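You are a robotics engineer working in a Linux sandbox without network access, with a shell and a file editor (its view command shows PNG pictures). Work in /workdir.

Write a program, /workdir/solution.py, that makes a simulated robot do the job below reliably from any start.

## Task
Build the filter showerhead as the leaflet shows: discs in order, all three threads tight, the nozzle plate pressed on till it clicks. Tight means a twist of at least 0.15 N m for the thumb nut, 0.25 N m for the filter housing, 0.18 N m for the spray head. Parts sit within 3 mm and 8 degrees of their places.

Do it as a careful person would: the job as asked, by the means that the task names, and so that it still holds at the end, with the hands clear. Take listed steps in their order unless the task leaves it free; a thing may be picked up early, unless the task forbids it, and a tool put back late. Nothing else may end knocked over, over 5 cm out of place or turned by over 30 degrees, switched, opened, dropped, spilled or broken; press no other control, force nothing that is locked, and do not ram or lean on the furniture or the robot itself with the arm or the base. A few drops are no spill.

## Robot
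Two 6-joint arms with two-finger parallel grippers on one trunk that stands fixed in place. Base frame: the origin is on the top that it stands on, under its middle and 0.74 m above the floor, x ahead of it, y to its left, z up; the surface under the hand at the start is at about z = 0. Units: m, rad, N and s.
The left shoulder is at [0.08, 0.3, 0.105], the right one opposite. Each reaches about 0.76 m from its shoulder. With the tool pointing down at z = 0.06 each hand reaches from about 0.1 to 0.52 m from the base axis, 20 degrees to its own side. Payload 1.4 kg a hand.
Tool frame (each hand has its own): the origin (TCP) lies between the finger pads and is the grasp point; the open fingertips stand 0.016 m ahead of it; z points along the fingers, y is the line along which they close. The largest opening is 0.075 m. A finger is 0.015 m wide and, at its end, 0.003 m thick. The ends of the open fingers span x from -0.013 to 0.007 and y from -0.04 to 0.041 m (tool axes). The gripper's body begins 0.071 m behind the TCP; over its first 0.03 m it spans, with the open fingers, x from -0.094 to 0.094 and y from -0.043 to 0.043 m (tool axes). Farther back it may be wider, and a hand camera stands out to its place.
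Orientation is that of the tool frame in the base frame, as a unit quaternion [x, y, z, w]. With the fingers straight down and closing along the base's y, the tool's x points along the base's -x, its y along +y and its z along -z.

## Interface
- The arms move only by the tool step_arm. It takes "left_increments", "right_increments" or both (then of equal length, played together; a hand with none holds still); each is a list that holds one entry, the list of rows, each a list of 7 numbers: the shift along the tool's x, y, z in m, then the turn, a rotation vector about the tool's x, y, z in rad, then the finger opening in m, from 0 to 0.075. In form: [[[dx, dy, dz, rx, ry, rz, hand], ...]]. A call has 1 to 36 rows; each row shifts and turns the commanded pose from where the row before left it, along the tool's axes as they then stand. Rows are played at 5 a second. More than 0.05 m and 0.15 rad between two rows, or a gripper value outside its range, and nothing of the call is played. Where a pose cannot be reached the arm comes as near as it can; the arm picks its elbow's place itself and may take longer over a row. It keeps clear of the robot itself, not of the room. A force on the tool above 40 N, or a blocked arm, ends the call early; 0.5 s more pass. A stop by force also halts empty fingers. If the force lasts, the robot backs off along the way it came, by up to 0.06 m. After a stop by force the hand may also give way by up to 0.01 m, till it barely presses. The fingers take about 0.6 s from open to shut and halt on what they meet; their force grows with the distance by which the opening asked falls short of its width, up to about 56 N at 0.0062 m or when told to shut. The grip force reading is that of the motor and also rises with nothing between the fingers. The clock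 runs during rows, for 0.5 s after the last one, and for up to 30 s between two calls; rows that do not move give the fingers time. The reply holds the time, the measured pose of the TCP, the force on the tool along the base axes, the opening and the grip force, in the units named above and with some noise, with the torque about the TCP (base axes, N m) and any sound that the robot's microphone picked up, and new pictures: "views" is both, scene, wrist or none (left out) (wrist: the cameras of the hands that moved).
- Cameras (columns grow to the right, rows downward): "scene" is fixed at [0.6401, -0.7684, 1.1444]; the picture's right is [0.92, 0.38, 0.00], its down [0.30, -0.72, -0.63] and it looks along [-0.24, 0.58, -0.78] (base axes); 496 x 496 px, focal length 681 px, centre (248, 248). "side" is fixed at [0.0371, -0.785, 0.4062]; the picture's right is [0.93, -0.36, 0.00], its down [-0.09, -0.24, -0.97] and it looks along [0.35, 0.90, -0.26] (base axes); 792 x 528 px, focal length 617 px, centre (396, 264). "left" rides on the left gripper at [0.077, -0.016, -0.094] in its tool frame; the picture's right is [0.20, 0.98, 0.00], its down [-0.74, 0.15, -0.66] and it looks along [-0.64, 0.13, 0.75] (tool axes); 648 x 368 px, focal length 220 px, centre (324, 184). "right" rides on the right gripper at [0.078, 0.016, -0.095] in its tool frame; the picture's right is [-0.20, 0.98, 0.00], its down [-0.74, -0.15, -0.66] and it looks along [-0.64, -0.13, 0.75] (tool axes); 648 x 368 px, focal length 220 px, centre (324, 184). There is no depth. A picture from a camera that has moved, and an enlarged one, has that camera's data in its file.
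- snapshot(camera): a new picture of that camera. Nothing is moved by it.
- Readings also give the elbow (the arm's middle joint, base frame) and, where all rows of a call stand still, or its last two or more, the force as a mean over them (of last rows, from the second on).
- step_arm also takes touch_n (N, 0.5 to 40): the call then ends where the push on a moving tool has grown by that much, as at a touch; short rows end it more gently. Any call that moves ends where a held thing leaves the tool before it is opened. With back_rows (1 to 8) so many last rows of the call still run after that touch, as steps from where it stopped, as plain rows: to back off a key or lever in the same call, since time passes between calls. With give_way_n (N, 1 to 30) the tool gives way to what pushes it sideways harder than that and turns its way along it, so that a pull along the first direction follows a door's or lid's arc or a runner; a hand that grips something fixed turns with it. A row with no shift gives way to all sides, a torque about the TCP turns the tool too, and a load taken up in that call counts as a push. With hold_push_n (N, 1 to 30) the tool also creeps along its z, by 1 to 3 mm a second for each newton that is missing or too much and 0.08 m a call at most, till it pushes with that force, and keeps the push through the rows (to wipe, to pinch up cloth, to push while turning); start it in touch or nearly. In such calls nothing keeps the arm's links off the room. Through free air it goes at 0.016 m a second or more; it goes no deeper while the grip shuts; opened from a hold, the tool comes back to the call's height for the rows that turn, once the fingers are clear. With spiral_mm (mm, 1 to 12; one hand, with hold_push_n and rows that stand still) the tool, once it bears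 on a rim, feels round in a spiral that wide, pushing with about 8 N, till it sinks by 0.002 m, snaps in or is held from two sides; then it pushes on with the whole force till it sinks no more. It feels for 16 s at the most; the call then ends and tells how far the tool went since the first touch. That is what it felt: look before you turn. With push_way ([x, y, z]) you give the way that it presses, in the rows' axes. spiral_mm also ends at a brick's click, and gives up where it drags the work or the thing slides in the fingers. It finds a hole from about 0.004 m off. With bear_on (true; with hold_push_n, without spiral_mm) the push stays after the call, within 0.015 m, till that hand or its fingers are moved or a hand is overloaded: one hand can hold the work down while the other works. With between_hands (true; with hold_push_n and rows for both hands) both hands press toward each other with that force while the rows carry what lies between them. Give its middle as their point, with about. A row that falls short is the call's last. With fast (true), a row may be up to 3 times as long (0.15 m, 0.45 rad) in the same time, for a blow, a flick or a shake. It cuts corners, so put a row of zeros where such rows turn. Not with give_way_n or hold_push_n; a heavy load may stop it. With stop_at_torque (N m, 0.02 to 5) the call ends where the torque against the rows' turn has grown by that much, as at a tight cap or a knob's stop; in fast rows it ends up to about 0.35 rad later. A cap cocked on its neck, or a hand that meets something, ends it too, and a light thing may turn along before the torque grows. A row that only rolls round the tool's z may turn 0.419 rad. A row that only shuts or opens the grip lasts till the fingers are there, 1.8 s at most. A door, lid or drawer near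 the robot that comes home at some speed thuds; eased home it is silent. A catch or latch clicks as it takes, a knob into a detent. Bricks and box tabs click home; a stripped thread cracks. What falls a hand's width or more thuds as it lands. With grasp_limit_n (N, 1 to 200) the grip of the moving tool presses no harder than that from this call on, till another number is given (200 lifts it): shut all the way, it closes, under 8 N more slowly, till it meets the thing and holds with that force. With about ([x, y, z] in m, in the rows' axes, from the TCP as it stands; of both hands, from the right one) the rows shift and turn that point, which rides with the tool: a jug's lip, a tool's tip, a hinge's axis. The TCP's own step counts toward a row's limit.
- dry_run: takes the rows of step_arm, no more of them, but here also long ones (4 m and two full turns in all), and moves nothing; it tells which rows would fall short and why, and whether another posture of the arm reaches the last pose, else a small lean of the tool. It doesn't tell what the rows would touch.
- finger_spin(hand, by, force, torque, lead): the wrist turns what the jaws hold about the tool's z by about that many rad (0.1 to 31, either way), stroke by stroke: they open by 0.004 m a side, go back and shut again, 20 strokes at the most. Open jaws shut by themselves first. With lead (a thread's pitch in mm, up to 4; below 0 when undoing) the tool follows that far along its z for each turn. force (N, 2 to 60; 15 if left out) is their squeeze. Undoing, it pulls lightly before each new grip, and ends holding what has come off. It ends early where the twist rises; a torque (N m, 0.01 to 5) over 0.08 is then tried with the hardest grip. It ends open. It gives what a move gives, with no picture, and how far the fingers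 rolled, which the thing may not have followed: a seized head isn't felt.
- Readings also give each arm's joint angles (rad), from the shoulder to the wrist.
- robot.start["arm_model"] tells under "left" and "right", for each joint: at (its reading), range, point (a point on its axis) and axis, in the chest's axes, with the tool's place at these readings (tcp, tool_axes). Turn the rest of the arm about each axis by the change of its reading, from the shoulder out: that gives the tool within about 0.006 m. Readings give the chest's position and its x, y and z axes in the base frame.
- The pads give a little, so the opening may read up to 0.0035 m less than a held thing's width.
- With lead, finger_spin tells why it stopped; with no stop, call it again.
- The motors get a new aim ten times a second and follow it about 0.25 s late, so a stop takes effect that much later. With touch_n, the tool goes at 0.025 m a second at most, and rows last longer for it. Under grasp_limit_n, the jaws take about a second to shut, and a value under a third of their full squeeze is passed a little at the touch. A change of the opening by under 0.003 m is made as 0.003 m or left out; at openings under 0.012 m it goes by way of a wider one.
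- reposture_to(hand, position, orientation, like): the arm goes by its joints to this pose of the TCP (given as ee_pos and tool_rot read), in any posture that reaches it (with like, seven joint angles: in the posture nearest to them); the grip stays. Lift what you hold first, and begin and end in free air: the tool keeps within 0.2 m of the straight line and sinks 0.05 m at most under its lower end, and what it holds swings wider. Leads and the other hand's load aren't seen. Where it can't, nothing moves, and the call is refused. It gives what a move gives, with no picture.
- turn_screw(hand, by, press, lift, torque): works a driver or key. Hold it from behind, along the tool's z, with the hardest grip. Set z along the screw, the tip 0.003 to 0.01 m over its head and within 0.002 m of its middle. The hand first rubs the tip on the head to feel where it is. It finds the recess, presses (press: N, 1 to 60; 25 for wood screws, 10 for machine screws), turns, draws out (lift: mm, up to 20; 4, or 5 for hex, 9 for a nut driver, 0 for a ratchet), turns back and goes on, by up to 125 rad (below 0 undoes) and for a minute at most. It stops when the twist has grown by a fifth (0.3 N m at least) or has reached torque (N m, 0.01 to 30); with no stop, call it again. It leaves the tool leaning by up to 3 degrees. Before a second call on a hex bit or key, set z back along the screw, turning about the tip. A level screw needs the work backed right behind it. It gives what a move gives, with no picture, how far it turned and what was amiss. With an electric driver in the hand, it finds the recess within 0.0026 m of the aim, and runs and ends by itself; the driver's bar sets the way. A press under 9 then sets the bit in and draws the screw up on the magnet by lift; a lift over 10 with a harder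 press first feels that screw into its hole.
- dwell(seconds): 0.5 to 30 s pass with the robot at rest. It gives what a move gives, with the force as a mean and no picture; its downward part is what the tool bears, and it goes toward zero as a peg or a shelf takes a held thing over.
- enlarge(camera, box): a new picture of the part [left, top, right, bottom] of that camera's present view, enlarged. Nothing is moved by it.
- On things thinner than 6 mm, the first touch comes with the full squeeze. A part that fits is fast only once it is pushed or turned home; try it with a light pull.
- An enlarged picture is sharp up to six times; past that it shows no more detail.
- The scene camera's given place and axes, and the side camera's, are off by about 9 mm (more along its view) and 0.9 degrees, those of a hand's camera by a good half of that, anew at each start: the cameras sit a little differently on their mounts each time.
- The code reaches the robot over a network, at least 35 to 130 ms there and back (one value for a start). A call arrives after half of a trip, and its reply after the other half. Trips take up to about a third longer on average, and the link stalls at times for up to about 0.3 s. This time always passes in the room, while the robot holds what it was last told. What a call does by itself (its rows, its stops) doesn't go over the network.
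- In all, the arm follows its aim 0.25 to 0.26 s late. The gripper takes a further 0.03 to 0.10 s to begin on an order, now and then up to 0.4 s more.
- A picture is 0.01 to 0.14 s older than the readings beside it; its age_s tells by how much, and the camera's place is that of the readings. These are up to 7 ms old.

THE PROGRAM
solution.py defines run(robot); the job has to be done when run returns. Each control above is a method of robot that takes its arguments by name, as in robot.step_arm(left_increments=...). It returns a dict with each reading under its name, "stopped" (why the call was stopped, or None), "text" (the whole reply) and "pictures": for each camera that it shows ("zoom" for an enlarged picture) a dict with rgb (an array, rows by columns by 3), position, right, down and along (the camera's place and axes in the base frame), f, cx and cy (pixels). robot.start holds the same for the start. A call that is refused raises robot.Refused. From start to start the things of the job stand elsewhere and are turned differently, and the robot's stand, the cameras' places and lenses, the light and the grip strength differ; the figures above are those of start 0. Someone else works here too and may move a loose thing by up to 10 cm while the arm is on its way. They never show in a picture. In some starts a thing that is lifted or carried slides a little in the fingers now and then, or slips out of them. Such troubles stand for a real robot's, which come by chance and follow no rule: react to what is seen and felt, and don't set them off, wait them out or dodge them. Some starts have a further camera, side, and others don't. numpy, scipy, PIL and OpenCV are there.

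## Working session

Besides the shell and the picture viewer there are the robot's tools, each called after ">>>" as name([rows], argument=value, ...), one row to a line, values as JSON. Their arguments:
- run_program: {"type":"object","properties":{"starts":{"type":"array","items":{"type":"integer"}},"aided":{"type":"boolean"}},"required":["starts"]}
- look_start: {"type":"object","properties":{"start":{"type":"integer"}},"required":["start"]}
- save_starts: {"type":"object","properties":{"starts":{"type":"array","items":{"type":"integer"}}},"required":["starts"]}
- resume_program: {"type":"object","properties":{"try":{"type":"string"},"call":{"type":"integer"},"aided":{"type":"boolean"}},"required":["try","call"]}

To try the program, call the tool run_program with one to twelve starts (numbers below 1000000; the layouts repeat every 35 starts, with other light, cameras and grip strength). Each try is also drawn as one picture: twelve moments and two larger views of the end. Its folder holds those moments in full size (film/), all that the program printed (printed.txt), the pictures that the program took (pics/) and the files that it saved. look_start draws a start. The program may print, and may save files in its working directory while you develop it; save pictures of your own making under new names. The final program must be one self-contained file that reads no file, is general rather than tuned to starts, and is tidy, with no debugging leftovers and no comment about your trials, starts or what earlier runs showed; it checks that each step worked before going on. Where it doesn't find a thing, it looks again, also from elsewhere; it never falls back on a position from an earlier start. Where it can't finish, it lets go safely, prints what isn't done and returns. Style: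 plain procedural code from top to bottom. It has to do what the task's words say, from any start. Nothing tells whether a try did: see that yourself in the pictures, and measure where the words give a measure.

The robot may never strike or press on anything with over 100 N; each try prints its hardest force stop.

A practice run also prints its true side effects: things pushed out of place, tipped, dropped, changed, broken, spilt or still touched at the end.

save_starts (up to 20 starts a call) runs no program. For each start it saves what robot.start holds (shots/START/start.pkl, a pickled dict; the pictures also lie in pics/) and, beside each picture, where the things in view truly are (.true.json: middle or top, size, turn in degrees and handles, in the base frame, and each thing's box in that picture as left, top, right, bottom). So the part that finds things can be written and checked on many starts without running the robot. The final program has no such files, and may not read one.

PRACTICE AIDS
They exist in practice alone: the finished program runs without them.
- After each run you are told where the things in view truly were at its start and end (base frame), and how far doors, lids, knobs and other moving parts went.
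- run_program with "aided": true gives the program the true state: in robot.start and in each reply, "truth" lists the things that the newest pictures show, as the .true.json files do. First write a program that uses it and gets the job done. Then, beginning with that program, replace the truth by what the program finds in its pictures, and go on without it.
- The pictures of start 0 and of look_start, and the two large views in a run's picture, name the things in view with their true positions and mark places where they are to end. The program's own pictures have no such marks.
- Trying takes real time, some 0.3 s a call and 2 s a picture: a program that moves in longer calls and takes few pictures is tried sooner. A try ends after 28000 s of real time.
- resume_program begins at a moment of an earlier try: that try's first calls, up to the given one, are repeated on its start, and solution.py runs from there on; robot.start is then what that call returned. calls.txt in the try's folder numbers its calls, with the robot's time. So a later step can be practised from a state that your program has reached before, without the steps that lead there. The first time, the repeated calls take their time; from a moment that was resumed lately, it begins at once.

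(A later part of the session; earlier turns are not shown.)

View /workdir/m.png

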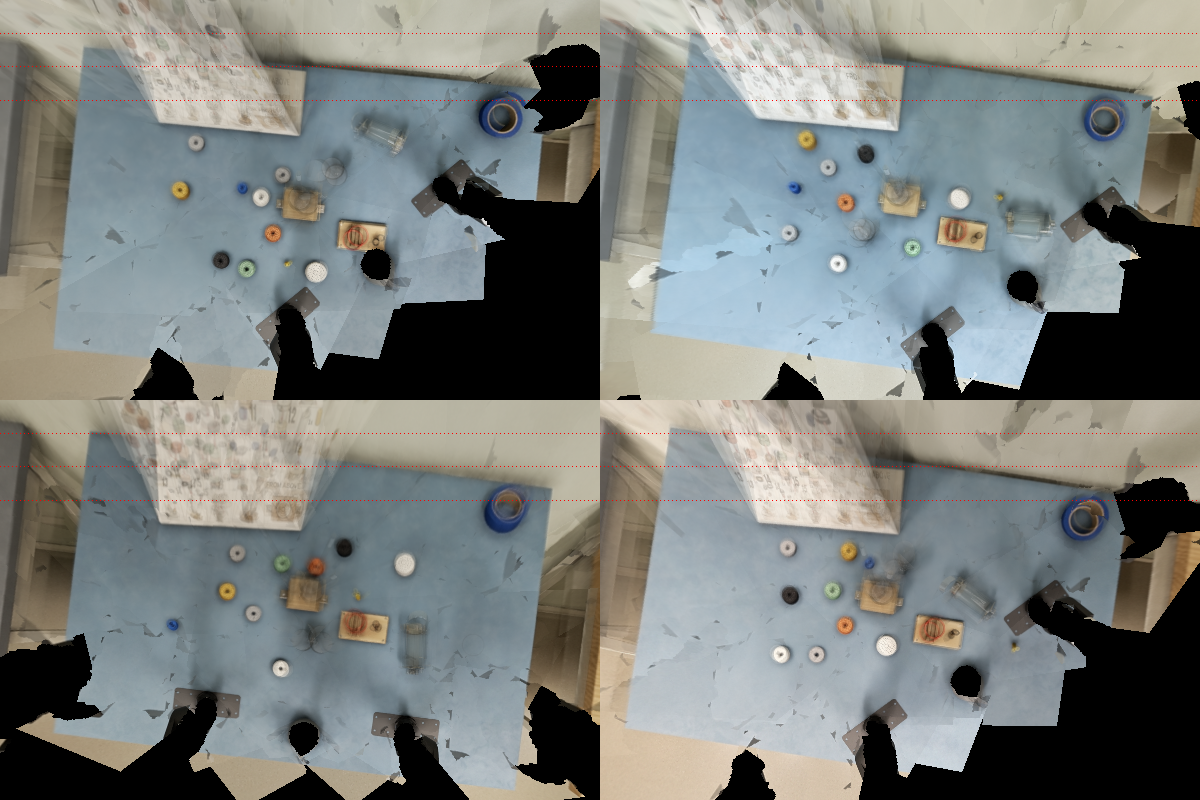

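```bash
cd /workdir && wc -l src/*.py && cat mk.sh && cat src/a_arm.py src/b_move.py
```

```text
  190 src/a_arm.py
  118 src/b_move.py
  133 src/c_plan.py
   63 src/d_see.py
   53 src/dev.py
  121 src/e_match.py
   92 src/f_colour.py
  122 src/g_calib.py
   96 src/h_find.py
  185 src/i_parts.py
  364 src/j_take.py
  292 src/k_fit.py
   98 src/l_run.py
 1927 total
cat src/[a-z]_*.py src/dev.py $1 > solution.py
import cv2
import numpy as np
from scipy.optimize import least_squares
from scipy.spatial.distance import cdist
from scipy.spatial.transform import Rotation

SIDE = {"left": 1, "right": -1}
OTHER = {"left": "right", "right": "left"}
UP = np.array([0.0, 0.0, 1.0])
TABLE = np.array([0.35, 0.05, 0.0])
WIDE = 0.075

# The six joints of an arm: their ranges, their stiffness, the lag that friction gives them, and a raised resting posture.
LOW = np.array([-2.1, -0.9, 0.42, -1.536, -1.536, -2.059])
HIGH = np.array([2.1, 2.059, 3.054, 1.536, 1.536, 2.059])
STIFF = np.array([80, 80, 80, 10, 10, 10])
LAG = np.array([0.004, 0.012, 0.012, 0.011, 0.006, 0.006])
REST = np.array([0.0, -0.55, 1.75, 1.3, 0.0, 0.0])
AXES = (2, 1, 1, 1, 0, 2)
LINKS = np.array([[0.02, 0, 0], [0, 0, 0.264], [-0.06, 0, 0.245], [0, 0, 0.074], [0, 0, 0], [0.044, 0, 0.1663]])
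MAST = np.array([(0, 0, 0.01, 0.055)] + [(-0.3 * max(z - 0.1, 0), 0, z, 0.04) for z in np.arange(0.06, 0.7, 0.04)])

# What makes an arm differ from its readings: joint zeros, joint sag per N m, shift and turn of its foot,
# shift and turn of its camera. The usual value and the spread of each.
ZERO, SAG, FOOT, LEAN, MOUNT, SKEW = slice(0, 6), slice(6, 12), slice(12, 15), slice(15, 18), slice(18, 21), slice(21, 24)
USUAL = np.r_[np.zeros(6), 0, 0.001, 0.002, 0.008, 0.027, 0, 0, 0, 0.008, 0, -0.008, 0, np.zeros(6)]
SPREAD = np.r_[0.015, 0.02, 0.02, 0.06, 0.035, 0.035, 1e-6, 0.0005, 0.001, 0.003, 0.008, 1e-6,
               [0.015] * 3, [0.009] * 3, [0.007] * 3, [0.008] * 3]

state = {}
errors = {}
aim = {}
opening = {}
load = {}
things = {}
held = {}
built = []
tried = []


class Trouble(Exception):
    """A step that did not work."""


class Missing(Trouble):
    """A part that was looked for everywhere in vain."""


# ---------------------------------------------------------------- geometry

def norm(v):
    return np.linalg.norm(v, axis=-1)


def unit(v):
    return v / (norm(v)[..., None] + 1e-12)


def rot(vector):
    return Rotation.from_rotvec(vector).as_matrix()


def rotvec(matrix):
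    return Rotation.from_matrix(matrix).as_rotvec()


def turn(axis, angle):
    """Turns about the x, y or z axis, for one angle or an array of them."""
    angle = np.asarray(angle, float)
    matrix = np.zeros(angle.shape + (3, 3))
    i, j = (axis + 1) % 3, (axis + 2) % 3
    matrix[..., axis, axis] = 1
    matrix[..., i, i] = matrix[..., j, j] = np.cos(angle)
    matrix[..., j, i] = np.sin(angle)
    matrix[..., i, j] = -np.sin(angle)
    return matrix


def apply(matrix, vector):
    return (matrix @ np.asarray(vector)[..., None])[..., 0]


def tool_axes(heading, tilt):
    """The fingers close level; they point down at tilt 0 and rise toward the heading."""
    return turn(2, heading) @ turn(1, np.pi - np.asarray(tilt))


def foot(hand):
    return np.array([0.06, 0.3 * SIDE[hand], 0.105])


def bearing(hand, point):
    way = point - foot(hand)
    return np.arctan2(way[1], way[0])


# ---------------------------------------------------------------- the arms

def chain(hand, q):
    """The places of the joints followed by the TCP, and the axes of each link."""
    points, frames = [np.broadcast_to(foot(hand), q.shape[:-1] + (3,))], [np.eye(3)]
    for j in range(6):
        frames.append(frames[-1] @ turn(AXES[j], q[..., j]))
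        points.append(points[-1] + frames[-1] @ LINKS[j])
    return points, frames[1:]


def forward(hand, q):
    points, frames = chain(hand, q)
    return points[6], frames[5]


def jacobian(hand, q):
    """How the TCP shifts and the tool turns with each joint, one row a joint."""
    points, frames = chain(hand, q)
    axes = np.array([frames[j][:, AXES[j]] for j in range(6)])
    return np.c_[np.cross(axes, points[6] - np.array(points[:6])), axes]


def inverse(hand, p, axes):
    """Joint angles for tool poses; the elbow comes out straight where they are too far."""
    wrist = p - axes @ LINKS[5] - foot(hand)
    swing = np.arctan2(wrist[..., 1], wrist[..., 0])
    local = turn(2, -swing) @ axes
    pitch = (np.arctan2(local[..., 0, 2], local[..., 2, 2]) + 1) % (2 * np.pi) - 1
    out = norm(wrist[..., :2]) - 0.02 - 0.074 * np.sin(pitch)
    up = wrist[..., 2] - 0.074 * np.cos(pitch)
    a, b = 0.264, norm(LINKS[2])
    bend = np.arccos(np.clip((out ** 2 + up ** 2 - a * a - b * b) / (2 * a * b), -1, 1))
    shoulder = np.arctan2(out, up) - np.arctan2(b * np.sin(bend), a + b * np.cos(bend))
    elbow = bend + np.arctan2(0.06, 0.245)
    return np.stack([swing, shoulder, elbow, pitch - shoulder - elbow, -np.arcsin(np.clip(local[..., 1, 2], -1, 1)),
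                     np.arctan2(local[..., 1, 0], local[..., 1, 1])], -1)


def weight_torque(hand, q):
    """The torque that the arm's own weight puts on each joint."""
    points, frames = chain(hand, q)
    masses = [(1, 1.47, (points[1] + points[2]) / 2), (2, 0.98, (points[2] + points[3]) / 2),
              (3, 0.47, (points[3] + points[4]) / 2), (5, 0.9, points[4] + 0.053 * frames[5][..., 2])]
    torque = np.zeros(q.shape)
    for j in range(1, 5):
        lever = sum(mass * (middle - points[j]) for link, mass, middle in masses if link >= j)
        axis = frames[j][..., AXES[j]]
        torque[..., j] = 9.81 * (lever[..., 0] * axis[..., 1] - lever[..., 1] * axis[..., 0])
    return torque


def true_joints(hand, q, e):
    return q + e[ZERO] + e[SAG] * weight_torque(hand, q)


def true_pose(hand, q, e=None):
    """Where the tool really is at these joint readings."""
    e = errors[hand] if e is None else e
    p, axes = forward(hand, true_joints(hand, q, e))
    lean = rot(e[LEAN])
    return foot(hand) + e[FOOT] + (p - foot(hand)) @ lean.T, lean @ axes


def joints_for(hand, p, axes):
    """The joint readings at which the tool really is at this pose."""
    e = errors[hand]
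    lean = rot(e[LEAN])
    q = inverse(hand, foot(hand) + (p - foot(hand) - e[FOOT]) @ lean, lean.T @ axes) - e[ZERO]
    return q - e[SAG] * weight_torque(hand, q)


def slack(q):
    """How far the joints are from the ends of their ranges, and the elbow from being stretched."""
    return np.minimum((q - LOW) * [1, 1, 0.5, 1, 1, 1], HIGH - q).min(-1)


def reading(hand, name):
    return np.array(state["reply"][f"{hand}_{name}"])


def joints(hand):
    j, s = reading(hand, "joint angles"), SIDE[hand]
    q = np.array([-s * j[0], j[1], j[3], j[4], -s * (j[5] - np.pi / 2), -s * j[6]])
    fine = inverse(hand, reading(hand, "ee_pos"), forward(hand, q)[1])
    return fine if np.abs(fine - q).max() < 0.01 else q


def pose(hand):
    return true_pose(hand, joints(hand))


def width(hand):
    return float(reading(hand, "gripper_width"))


# ---------------------------------------------------------------- moving

def command(name, **arguments):
    reply = getattr(state["robot"], name)(**arguments)
    if "left_ee_pos" in reply:
        state["reply"] = reply
    return reply


def rows_to(hand, p, axes, least=1):
    """Rows that take the commanded pose to this one, rounded as the robot rounds them."""
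    p0, axes0 = aim[hand]
    count = max(least, int(norm(p - p0) / 0.048) + 1, int(norm(rotvec(axes0.T @ axes)) / 0.145) + 1)
    rows = []
    for left in range(count, 0, -1):
        shift, spin = np.round((p - p0) @ axes0 / left, 4), np.round(rotvec(axes0.T @ axes) / left, 4)
        p0, axes0 = p0 + axes0 @ shift, axes0 @ rot(spin)
        rows.append([*shift.tolist(), *spin.tolist(), opening[hand]])
    aim[hand] = p0, axes0
    return rows


def still(hand, count):
    return [[0.0] * 6 + [opening[hand]]] * count


def rebase(hand):
    """Makes the commanded pose the measured one, so that it is known again."""
    aim[hand] = forward(hand, joints(hand))
    try:
        command("reposture_to", hand=hand, position=reading(hand, "ee_pos").tolist(),
                orientation=reading(hand, "tool_rot").tolist(), like=reading(hand, "joint angles").tolist())
    except state["robot"].Refused:
        pass


def send(hand, rows, **options):
    """Plays rows and tells whether they ran to their end."""
    for first in range(0, len(rows), 36):
        reply = command("step_arm", **{f"{hand}_increments": [rows[first:first + 36]]}, **options)
        if reply["stopped"] or "out of reach" in reply["text"] or "commanded pose" in reply["text"]:
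            for each in SIDE:
                rebase(each)
            if len(load[hand]) and "left the tool" in reply["text"]:
                held["gone"] = True
                raise Trouble(f"the {held['name']} slipped out of the fingers")
            return False
    return True


def follow(hand, path, rest=0, push=0.0, **options):
    """Goes through these joint readings, one row each, leading every joint by its lag and bearing down with a push in N."""
    path = np.vstack([joints(hand), path])
    lead, rows = inverse(hand, *aim[hand]) - path[0], []
    for before, q, force in zip(path, path[1:], np.broadcast_to(push, len(path) - 1)):
        lead = np.clip(lead + 4 * (q - before), -LAG, LAG)
        rows += rows_to(hand, *forward(hand, q + lead - force * jacobian(hand, q)[:, 2] / STIFF))
    return send(hand, rows + still(hand, rest), **options)


def settle(hand, p, axes, tolerance=0.0005, tries=10):
    """Nudges the joints through their friction till the tool is at this pose; the last bit is left to the wrist."""
    goal, weights = joints_for(hand, p, axes), np.array([1, 1, 0.4])
    if norm(p - pose(hand)[0]) > 0.004 or np.abs(goal - joints(hand)).max() > 0.04:
        glide(hand, p, axes, 0.004)
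    for count in range(tries):
        q, (at, turned) = joints(hand), pose(hand)
        off, askew, allowed = (p - at) * weights, norm(rotvec(turned.T @ axes)), tolerance * (1 + count / tries)
        if norm(off) < allowed and askew < 0.02:
            return True
        wrist = jacobian(hand, q)[3:5, :3] * weights
        trim = np.linalg.lstsq(wrist.T, off, rcond=None)[0]
        miss = np.r_[0, 0, 0, trim, 0] if norm(off - trim @ wrist) < 0.8 * allowed and askew + norm(trim) < 0.02 else goal - q
        way = np.sign(miss) * (abs(miss) > 0.0007)
        lead = way * (np.maximum(way * (inverse(hand, *aim[hand]) - q), 0.7 * LAG) + abs(miss))
        if not send(hand, rows_to(hand, *forward(hand, q + np.clip(lead, -0.04, 0.04)), 3) + still(hand, 1)):
            break
    return False


def line(start, end, step):
    """Tool poses at even steps along a straight line."""
    spin = rotvec(start[1].T @ end[1])
    count = int(max(norm(end[0] - start[0]) / step, norm(spin) / (5 * step))) + 1
    part = np.arange(1, count + 1)[:, None] / count
    return start[0] + part * (end[0] - start[0]), start[1] @ rot(part * spin)


def glide(hand, p, axes, step=0.012, **options):
    """Moves the tool along a straight line."""
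    return follow(hand, joints_for(hand, *line(pose(hand), (p, axes), step)), **options)


def sink(hand, p, axes, depth=0.012):
    """Lowers the tool to a pose or onto what holds it up; over the last depth, each short move makes up for the one before."""
    left = np.clip(pose(hand)[0][2] - p[2] - 0.002, 0, depth)
    out = unit((p - foot(hand)) * [1, 1, 0])
    across = np.cross(UP, out)
    free, gaps = glide(hand, p + left * UP, axes, 0.003), []
    while free:
        off = p - pose(hand)[0]
        gaps.append(-off[2])
        if gaps[-1] < 0.0006 or (len(gaps) > 8 and gaps[-9] - gaps[-1] < 0.0015):
            break
        step = np.clip(min(left, gaps[-1]), 0.0008, 0.0015)
        left = min(left, gaps[-1]) - step
        shift = 0.6 * (off @ out) * out + (abs(off @ across) > 0.0005) * (off @ across) * across - step * UP
        free = send(hand, rows_to(hand, aim[hand][0] + shift, aim[hand][1]))
    state["gaps"] = np.round(np.array(gaps) * 1000, 1)  # dev


def fingers(hand, to, force=200, step=1.0):
    """Opens or shuts the fingers, by steps of at least the given size if there is one."""
    gaps = np.linspace(width(hand), to, int(abs(to - width(hand)) / step) + 1)[1:-1]
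    opening[hand] = round(float(to), 4)
    send(hand, [[0.0] * 6 + [round(gap, 4)] for gap in gaps.tolist()] + still(hand, 2), grasp_limit_n=force)
```

```bash
cd /workdir && cat src/c_plan.py src/i_parts.py
```

```text
# ---------------------------------------------------------------- keeping clear of things

def hand_balls(hand, gap):
    """Balls (x, y, z, radius) that cover the fingers, the gripper and its camera, in tool axes."""
    balls = []
    for s in (1, -1):
        for z, xs, out, radius in ((0.011, (0.002, -0.008), 0.0, 0.005), (-0.005, (0.001, -0.018), 0.004, 0.007),
                                   (-0.025, (-0.002, -0.02, -0.035), 0.008, 0.01),
                                   (-0.048, (-0.005, -0.03, -0.055, -0.078, -0.095), 0.011, 0.014)):
            balls += [(x, s * (gap / 2 + out), z, radius) for x in xs]
        balls += [(0.002, s * (gap / 2 + out), z, radius) for out, z, radius in ((0.003, 0.002, 0.006), (0.006, -0.014, 0.008), (0.013, -0.036, 0.01), (0.019, -0.05, 0.011), (0.01, -0.064, 0.011))]
    balls += [(x, y, -0.076, 0.019) for x in (-0.012, -0.047, -0.083) for y in (-0.027, 0, 0.027)]
    balls += [(-0.044, 0, z, 0.036) for z in (-0.1, -0.135, -0.17)]
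    balls += [(x, -0.14 * SIDE[hand] * (x + 0.044), -0.105, radius)
              for x, radius in ((0, 0.013), (0.025, 0.013), (0.05, 0.013), (0.085, 0.016))]
    return np.array(balls)


def arm_balls(hand, q, gap, carried=()):
    """Middles and radii of balls that cover an arm (the first ten), its hand and what it carries."""
    points, frames = chain(hand, true_joints(hand, q, errors[hand]))
    knee = points[2] + frames[2] @ [-0.06, 0, 0.03]
    arm = [points[1] + part * (points[2] - points[1]) for part in (0.3, 0.55, 0.8, 1)]
    arm += [knee + part * (points[3] - knee) for part in (0, 0.25, 0.5, 0.75, 1)]
    arm.append(points[4] + frames[3] @ [-0.06, 0, 0])
    balls = np.vstack([hand_balls(hand, gap), *carried])
    middles = np.concatenate([np.stack(arm, -2), points[6][..., None, :] + balls[:, :3] @ np.swapaxes(frames[5], -1, -2)], -2)
    return foot(hand) + errors[hand][FOOT] + (middles - foot(hand)) @ rot(errors[hand][LEAN]).T, np.r_[[0.045] * 9, 0.04, balls[:, 3]]


def post(p, radius, top, half=(0, 0), yaw=0.0):
    """An obstacle: a rectangle on the table, widened by a radius, up to a height."""
    return p[0], p[1], radius, top, *half, np.cos(yaw), np.sin(yaw)


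def beside(points, posts):
    """How far points lie beside each post, seen from above."""
    x, y = points[..., None, 0] - posts[:, 0], points[..., None, 1] - posts[:, 1]
    along, across = abs(x * posts[:, 6] + y * posts[:, 7]) - posts[:, 4], abs(y * posts[:, 6] - x * posts[:, 7]) - posts[:, 5]
    return np.hypot(np.maximum(along, 0), np.maximum(across, 0)) + np.minimum(np.maximum(along, across), 0) - posts[:, 2]


def obstacles(*ignored):
    plates = [post(foot(hand) + errors[hand][FOOT], 0, 0.022, (0.038, 0.102)) for hand in SIDE]
    return np.array(plates + [row for name, thing in things.items() if name not in ignored for row in thing["posts"]])


def rooms(hand, q, posts, gap, carried=(), floor=0.0):
    """The room between each ball of an arm and the floor, the posts and the robot; the fingertips may reach the floor."""
    middles, radii = arm_balls(hand, q, gap, carried)
    across = beside(middles, posts)
    above = middles[..., None, 2] - posts[:, 3]
    room = np.where((across > 0) & (above > 0), np.hypot(across, above), np.maximum(across, above)).min(-1)
    room = np.minimum(room, middles[..., 2] - floor + 0.01 * (radii < 0.009))
    others, sizes = arm_balls(OTHER[hand], joints(OTHER[hand]), opening[OTHER[hand]], load[OTHER[hand]])
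    fixed = np.vstack([np.c_[others, sizes + 0.012], MAST, [(*foot(OTHER[hand])[:2], z, 0.07) for z in (0.02, 0.09)]])
    room = np.minimum(room, (cdist(middles.reshape(-1, 3), fixed[:, :3]) - fixed[:, 3]).min(-1).reshape(room.shape))
    own = np.concatenate([middles[..., :3, :], np.broadcast_to(foot(hand) - [[0, 0, 0.08], [0, 0, 0.01]], q.shape[:-1] + (2, 3))], -2)
    room[..., 10:] = np.minimum(room[..., 10:], norm(middles[..., 10:, None, :] - own[..., None, :, :]).min(-1) - 0.06)
    return room - radii, radii < 0.009


def clearance(hand, q, posts, floor=0.0):
    return rooms(hand, q, posts, opening[hand], load[hand], floor)[0].min(-1)


def awkwardness(hand, p, axes, posts, gap):
    """How near joint ends and obstacles come along runs of tool poses: 0 if they are far, infinite if they are met."""
    q = joints_for(hand, p, np.broadcast_to(axes, p.shape + (3,)))
    ease = np.zeros(p.shape[:-2] + (3,))
    ease[..., 0] = slack(q).min(-1) / 0.25
    able = ease[..., 0] > 0.15
    if able.any():
        room, tips = rooms(hand, q[able], posts, gap)
        ease[able, 1:] = np.c_[room[..., ~tips].min((-1, -2)) / 0.02, room[..., tips].min((-1, -2)) / 0.008 + 0.2]
    return np.where(ease.min(-1) > 0.15, (np.maximum(1 - ease, 0) ** 2).sum(-1), np.inf)


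def route(a, b, room):
    """Joint postures from a to b with free straight moves between them; None if none is found."""
    ends = np.array([a, b])
    tight = room(ends) - 0.003

    def free(x, y):
        q = np.linspace(x, y, int(np.abs(y - x).max() / 0.04) + 3)
        need = np.minimum(0.025, (tight + 0.06 * np.abs(q[:, None] - ends).max(-1)).min(-1))
        return (room(q) > need).all()

    if free(a, b):
        return [a, b]
    dice, trees = np.random.RandomState(1), [[[a]], [[b]]]
    for count in range(900):
        tree, rest = trees[count % 2], trees[1 - count % 2]
        middle = a + (b - a) * dice.rand()
        wish = np.clip(middle + 0.4 * dice.rand() * (REST - middle) * [0, 1, 1, 1, 0, 0] + 0.4 * dice.randn(6), LOW + 0.08, HIGH - 0.08)
        branch = min(tree, key=lambda path: np.abs(path[-1] - wish).sum())
        q = branch[-1] + (wish - branch[-1]) * min(1, dice.choice([0.2, 0.6]) / np.abs(wish - branch[-1]).max())
        if not free(branch[-1], q):
            continue
        tree.append(branch + [q])
        meeting = min(rest, key=lambda path: np.abs(path[-1] - q).sum())
        if free(meeting[-1], q):
            path = (tree[-1] + meeting[::-1])[::1 - 2 * (count % 2)]
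            short, i = [a], 0
            while i < len(path) - 1:
                i = next(j for j in range(len(path) - 1, i, -1) if j == i + 1 or free(path[i], path[j]))
                short.append(path[i])
            return short
    return None


def travel(hand, q):
    """Takes an arm to a posture on a way that touches nothing."""
    for _ in range(3):
        if np.abs(joints(hand) - q).max() < 0.03 and abs(width(hand) - opening[hand]) * (not len(load[hand])) < 0.003:
            return
        posts = obstacles(*[held["name"]] if len(load[hand]) else [])
        corners = route(joints(hand), q, lambda x: clearance(hand, x, posts, 0.05))
        if corners is None:
            raise Trouble(f"no free way for the {hand} arm")
        path = []
        for a, b in zip(corners, corners[1:]):
            p, axes = forward(hand, np.linspace(a, b, 11))
            spin = norm(rotvec(np.swapaxes(axes[:-1], 1, 2) @ axes[1:])).max()
            count = int(10 * max(norm(np.diff(p, axis=0)).max() / 0.038, spin / 0.12, np.abs(b - a).max() / 1.5)) + 1
            part = np.r_[0.4, np.arange(1, count), count - 0.4, count] / count if count > 1 else np.array([0.5, 1])
            path += list(a + part[:, None] * (b - a))
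        if follow(hand, path, rest=1) and np.abs(joints(hand) - q).max() < 0.05:
            return
        rebase(hand)
    raise Trouble(f"the {hand} arm was stopped on its way")


# ---------------------------------------------------------------- the parts

def profile(*rows):
    """Radius and height (mm) along the side of a round body, and whether a rim shows there."""
    return np.array(rows, float) * [0.001, 0.001, 1]


def disc(hole, radius, height):
    return profile((hole, 0, 1), (radius, 0, 0), (radius, 0.3, 1), (radius, height - 0.7, 1), (radius - 0.7, height, 0),
                   (hole + 1.4, height, 0), (hole, height - 1.4, 1), (hole, 0, 0))


def band(inner, outer, height):
    return profile((inner, 0.5, 1), (inner + 0.5, 0, 0), (outer - 0.5, 0, 0), (outer, 0.5, 1), (outer, height - 0.5, 1),
                   (outer - 0.5, height, 0), (inner + 0.5, height, 0), (inner, height - 0.5, 1), (inner, 0.5, 0))


DISC, MESH = disc(5.6, 23, 13), disc(5.6, 23, 8)

# The marks by which each thing is found, and its shape.
KINDS = {
    "leaflet": ("leaflet", None), "board": ("board", None),
    "stand": ("block", profile((0, 52, 0), (31, 52, 1), (31, 60, 1), (24.3, 60, 0), (24.3, 73, 0), (23, 74, 1), (4.9, 74, 0),
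                               (4.9, 154, 1), (4.5, 154, 0), (4.5, 165.5, 0), (4.1, 166, 0), (4.1, 168, 1), (0, 168, 0))),
    "copper disc": ("copper", DISC), "clay disc": ("clay", DISC), "zeolite disc": ("zeolite", DISC),
    "carbon disc": ("carbon", DISC), "thumb nut": ("nut", disc(5.3, 14, 13)),
    "first mesh": ("pale", MESH), "second mesh": ("pale", MESH), "calcium disc": ("pale", DISC),
    "spray head": ("head", profile((0, 0, 0), (15.6, 0, 1), (15.6, 24.7, 0), (29, 43.5, 0), (29, 53.5, 1), (25, 53.5, 0),
                                   (25, 60.8, 0), (23.8, 62, 1), (0, 62, 0))),
    "nozzle plate": ("plate", profile((0, 0, 0), (29, 0, 1), (29, 10.5, 1), (27, 12.5, 0), (0, 12.5, 0))),
    "flow limiter": ("limiter", profile((0, 0, 0), (5.2, 0, 0), (6.5, 1, 1), (6.5, 18.5, 1), (5.2, 20, 1), (0, 20, 0))),
    "housing": ("housing", profile((0, 16, 0), (24.8, 16, 0), (24.8, 1.5, 0), (26.3, 0, 1), (29, 0, 1), (29, 16, 1), (28.4, 16, 0),
                                   (28.4, 110.5, 1), (28.4, 113.5, 1), (24, 116, 0), (10.4, 116, 0), (10.2, 131, 1),
                                   (8.4, 131, 0), (7, 129.6, 1), (7, 120, 0), (0, 120, 0))),
    "seal": ("seal", band(25, 29.4, 5)), "washer": ("washer", band(7.1, 10.4, 5)),
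}


def thing_at(name, pose):
    """A thing lying at a pose of its marks; its play says how far it may be from there sideways, in height and in tilt."""
    axes = tipped(pose)
    thing = {"name": name, "shape": KINDS[name][1], "p": pose[:3], "axis": axes[:, 2], "yaw": pose[5], "play": (0.01, 0.001, 0)}
    if name == "housing":
        thing.update(p=pose[:3] + axes @ [-0.0655, 0, 0.029], axis=axes[:, 0], play=(0.01, 0.002, 0.05))
    elif name in ("seal", "washer"):
        thing.update(p=pose[:3] + 0.0175 * axes[:, 2], play=(0.005, 0.003, 0.2))
    return thing


def middle_of(thing):
    return thing["p"] + (0 if thing["shape"] is None else thing["axis"] * thing["shape"][:, 1].max() / 2)


def note(thing):
    """Enters a thing, with the room that it takes, among those that are known."""
    name, p, yaw = thing["name"], thing["p"], thing["yaw"]
    if name == "leaflet":
        posts = [post(p + turn(2, yaw) @ [0, y, 0], 0, top, (0.215, 0.1 - top / 3), yaw) for y, top in ((0.012, 0.04), (0.02, 0.1), (0.03, 0.16), (0.04, 0.22), (0.05, 0.28))]
    elif name == "board":
        posts = [post(p, 0, 0.008, (0.07, 0.04), yaw), post(p + turn(2, yaw) @ [-0.024, 0, 0], 0, 0.016, (0.015, 0.034), yaw),
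                 post(p + turn(2, yaw) @ [0.046, 0, 0], 0, 0.014, (0.006, 0.006), yaw)]
    elif name == "stand":
        posts = [post(p, 0, 0.031, (0.051, 0.041), yaw), post(p, 0, 0.006, (0.071, 0.012), yaw), post(p, 0.031, 0.075), post(p, 0.005, 0.168)]
    elif name == "housing" and thing["axis"][2] < 0.7:
        yaw = np.arctan2(thing["axis"][1], thing["axis"][0])
        posts = [post(middle_of(thing), 0, top, (0.066, half), yaw) for half, top in ((0.029, 0.044), (0.02, 0.058))]
    else:
        (radius, height), lean = thing["shape"][:, :2].max(0), norm(thing["axis"][:2])
        posts = [post(middle_of(thing), np.hypot(radius, lean * height / 2), p[2] + height * abs(thing["axis"][2]) + radius * lean)]
    things[name] = dict(thing, posts=posts)


def sightings(name, views, middle, reach, posts, drop=None):
    """The thing at the places where it fits these views best, each with how sure that is; 1 is a clear sight."""
    kind, shape = KINDS[name]
    found = []
    for pose, like in candidates(kind, views, middle, reach, posts, drop):
        if kind in ("seal", "washer"):
            pose, like = improve(kind, views, pose, np.array([0.004, 0.004, 0.002, 0.3, 0.3, 0]), 400)
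        thing = thing_at(name, pose)
        thing["sure"] = like if shape is None else 0.6 * like + refine([thing], views, (5, 3, 2, 1))[0]
        if kind == "block":
            turns = np.c_[np.tile([*thing["p"], 0, 0], (60, 1)), np.radians(np.arange(0, 180, 3))]
            thing["yaw"] = turns[likeness(kind, views, turns).argmax(), 5]
        found.append(thing)
    return found


def spot(name, views, middle=TABLE, reach=0.62):
    """Notes a thing where it fits these views best."""
    found = sightings(name, views, middle, reach, obstacles(*things) if name in ("seal", "washer") else obstacles(name, "seal", "washer"))
    if not found:
        raise Trouble(f"the {name} is not seen")
    note(max(found, key=lambda thing: thing["sure"]))


# ---------------------------------------------------------------- looking over the table

SURVEY = np.array([[-0.3, -0.3, 1.7, 1.3, 0.3, -1.1], [0, -0.3, 1.8, 1.2, 0.5, -1.7], [0.2, -0.2, 1.4, 1.4, 0.6, -1.9],
                   [1, -0.1, 1.7, 1.4, 1, -1.2], [1.1, -0.5, 1.9, 1.3, 0.4, -1.8], [0.4, -0.5, 1.8, 1.3, 0.2, -1.2],
                   [-0.2, -0.45, 1.8, 1.35, 0, 0], [-0.6, -0.4, 1.8, 1.3, -0.4, 1.4]])


def sweep(hand, swing=0.0):
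    """Pictures of the table from high postures."""
    views = []
    for q in SURVEY + [swing, 0, 0, 0, 0, 0]:
        travel(hand, q * [SIDE[hand], 1, 1, 1, SIDE[hand], SIDE[hand]])
        views.append(snapshot(hand))
    travel(hand, REST)
    return views


def identify(views):
    """Calibrates the arms on the views and finds everything in them."""
    calibrate_roughly(views)
    for name in KINDS:
        if name == "spray head":
            discs = [thing for thing in things.values() if thing["shape"] is not None]
            refine(discs, views, (3, 2, 1), arms=True)
            pale = sorted(discs[-3:], key=lambda thing: thing["p"][2] + thing["shape"][:, 1].max())
            for thing, called in zip(pale, ("first mesh", "second mesh", "calcium disc")):
                thing.update(name=called, shape=KINDS[called][1], p=thing["p"] * [1, 1, 0])
            for thing in discs:
                note(thing)
        spot(name, views, *(things["board"]["p"], 0.08) if name in ("seal", "washer") else (TABLE, 0.85 if name == "leaflet" else 0.62))


def look_at(hand, point, tilt=0.3, distance=0.2, swing=0.0, slant=-0.25, more_posts=()):
    """Takes a hand's camera to where it sees a point about as asked; tells whether there is such a place.

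    The swing is counted from the way the arm reaches out, the slant from the middle of the picture toward the fingers."""
    wishes = np.stack(np.meshgrid(np.arange(-1.8, 1.81, 0.15), np.arange(-0.6, 0.61, 0.15), (1, 1.2, 1.45)), -1).reshape(-1, 3)
    axes = tool_axes(bearing(hand, point) + swing + wishes[:, 0], tilt + wishes[:, 1])
    offset, camera = camera_at(hand, np.zeros(3), axes)
    q = joints_for(hand, point - offset - unit(camera @ [0, slant, 1]) * distance * wishes[:, 2:], axes)
    cost = norm(wishes * [1, 1.5, 1.5] - [0, 0, 1.5])
    cost[(slack(q) < 0.08) | (clearance(hand, q, np.vstack([obstacles(), *more_posts]), 0.04) < 0.02)] = np.inf
    if np.isfinite(cost.min()):
        travel(hand, q[cost.argmin()])
    return np.isfinite(cost.min())


def look_over(swing):
    """Finds everything and learns how the arms stand, from two sweeps and close looks at the stand."""
    views = []
    for hand in SIDE:
        views += sweep(hand, swing)
        find_cast(views[-len(SURVEY):])
        find_tips(views[-len(SURVEY):])
    state["views"] = list(views)
    identify(views)
    rod = things["stand"]["p"] * [1, 1, 0] + [0, 0, 0.11]
    for hand in SIDE:
        for tilt, distance, swing, slant in ((0.6, 0.19, -0.9, -0.2), (0.85, 0.17, 0, 0), (0.6, 0.19, 0.9, -0.2)):
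            if look_at(hand, rod, tilt, distance, swing, slant):
                views += [close_up(hand, rod, 0.075), snapshot(hand)]
        travel(hand, REST)
    firm = [things[name] for name in KINDS if name not in ("leaflet", "board", "housing", "seal", "washer")]
    for thing in firm:
        thing.update(p=thing["p"] * [1, 1, 0], play=(0.01, 0, 0))
    sure = refine(firm, views, (14, 7, 3, 2, 1), arms=True)
    say("firm", sure.round(2))  # dev
    if min(sure[0], np.median(sure)) < 0.2:
        raise Trouble("the stand and the parts are not made out")
    for thing in firm:
        note(thing)
    for name in ("board", "housing", "seal", "washer"):
        spot(name, views, middle_of(things[name]), 0.025)


def survey():
    """Looks over the table, from other postures again if need be."""
    for hand in SIDE:
        follow(hand, np.linspace(joints(hand), REST, 9)[1:])
    for swing in (0, 0.15):
        try:
            return look_over(swing)
        except Trouble as trouble:
            print(f"Looking again: {trouble}.")
            things.clear()
            errors.update(left=USUAL.copy(), right=USUAL.copy())
    return look_over(-0.1)
```

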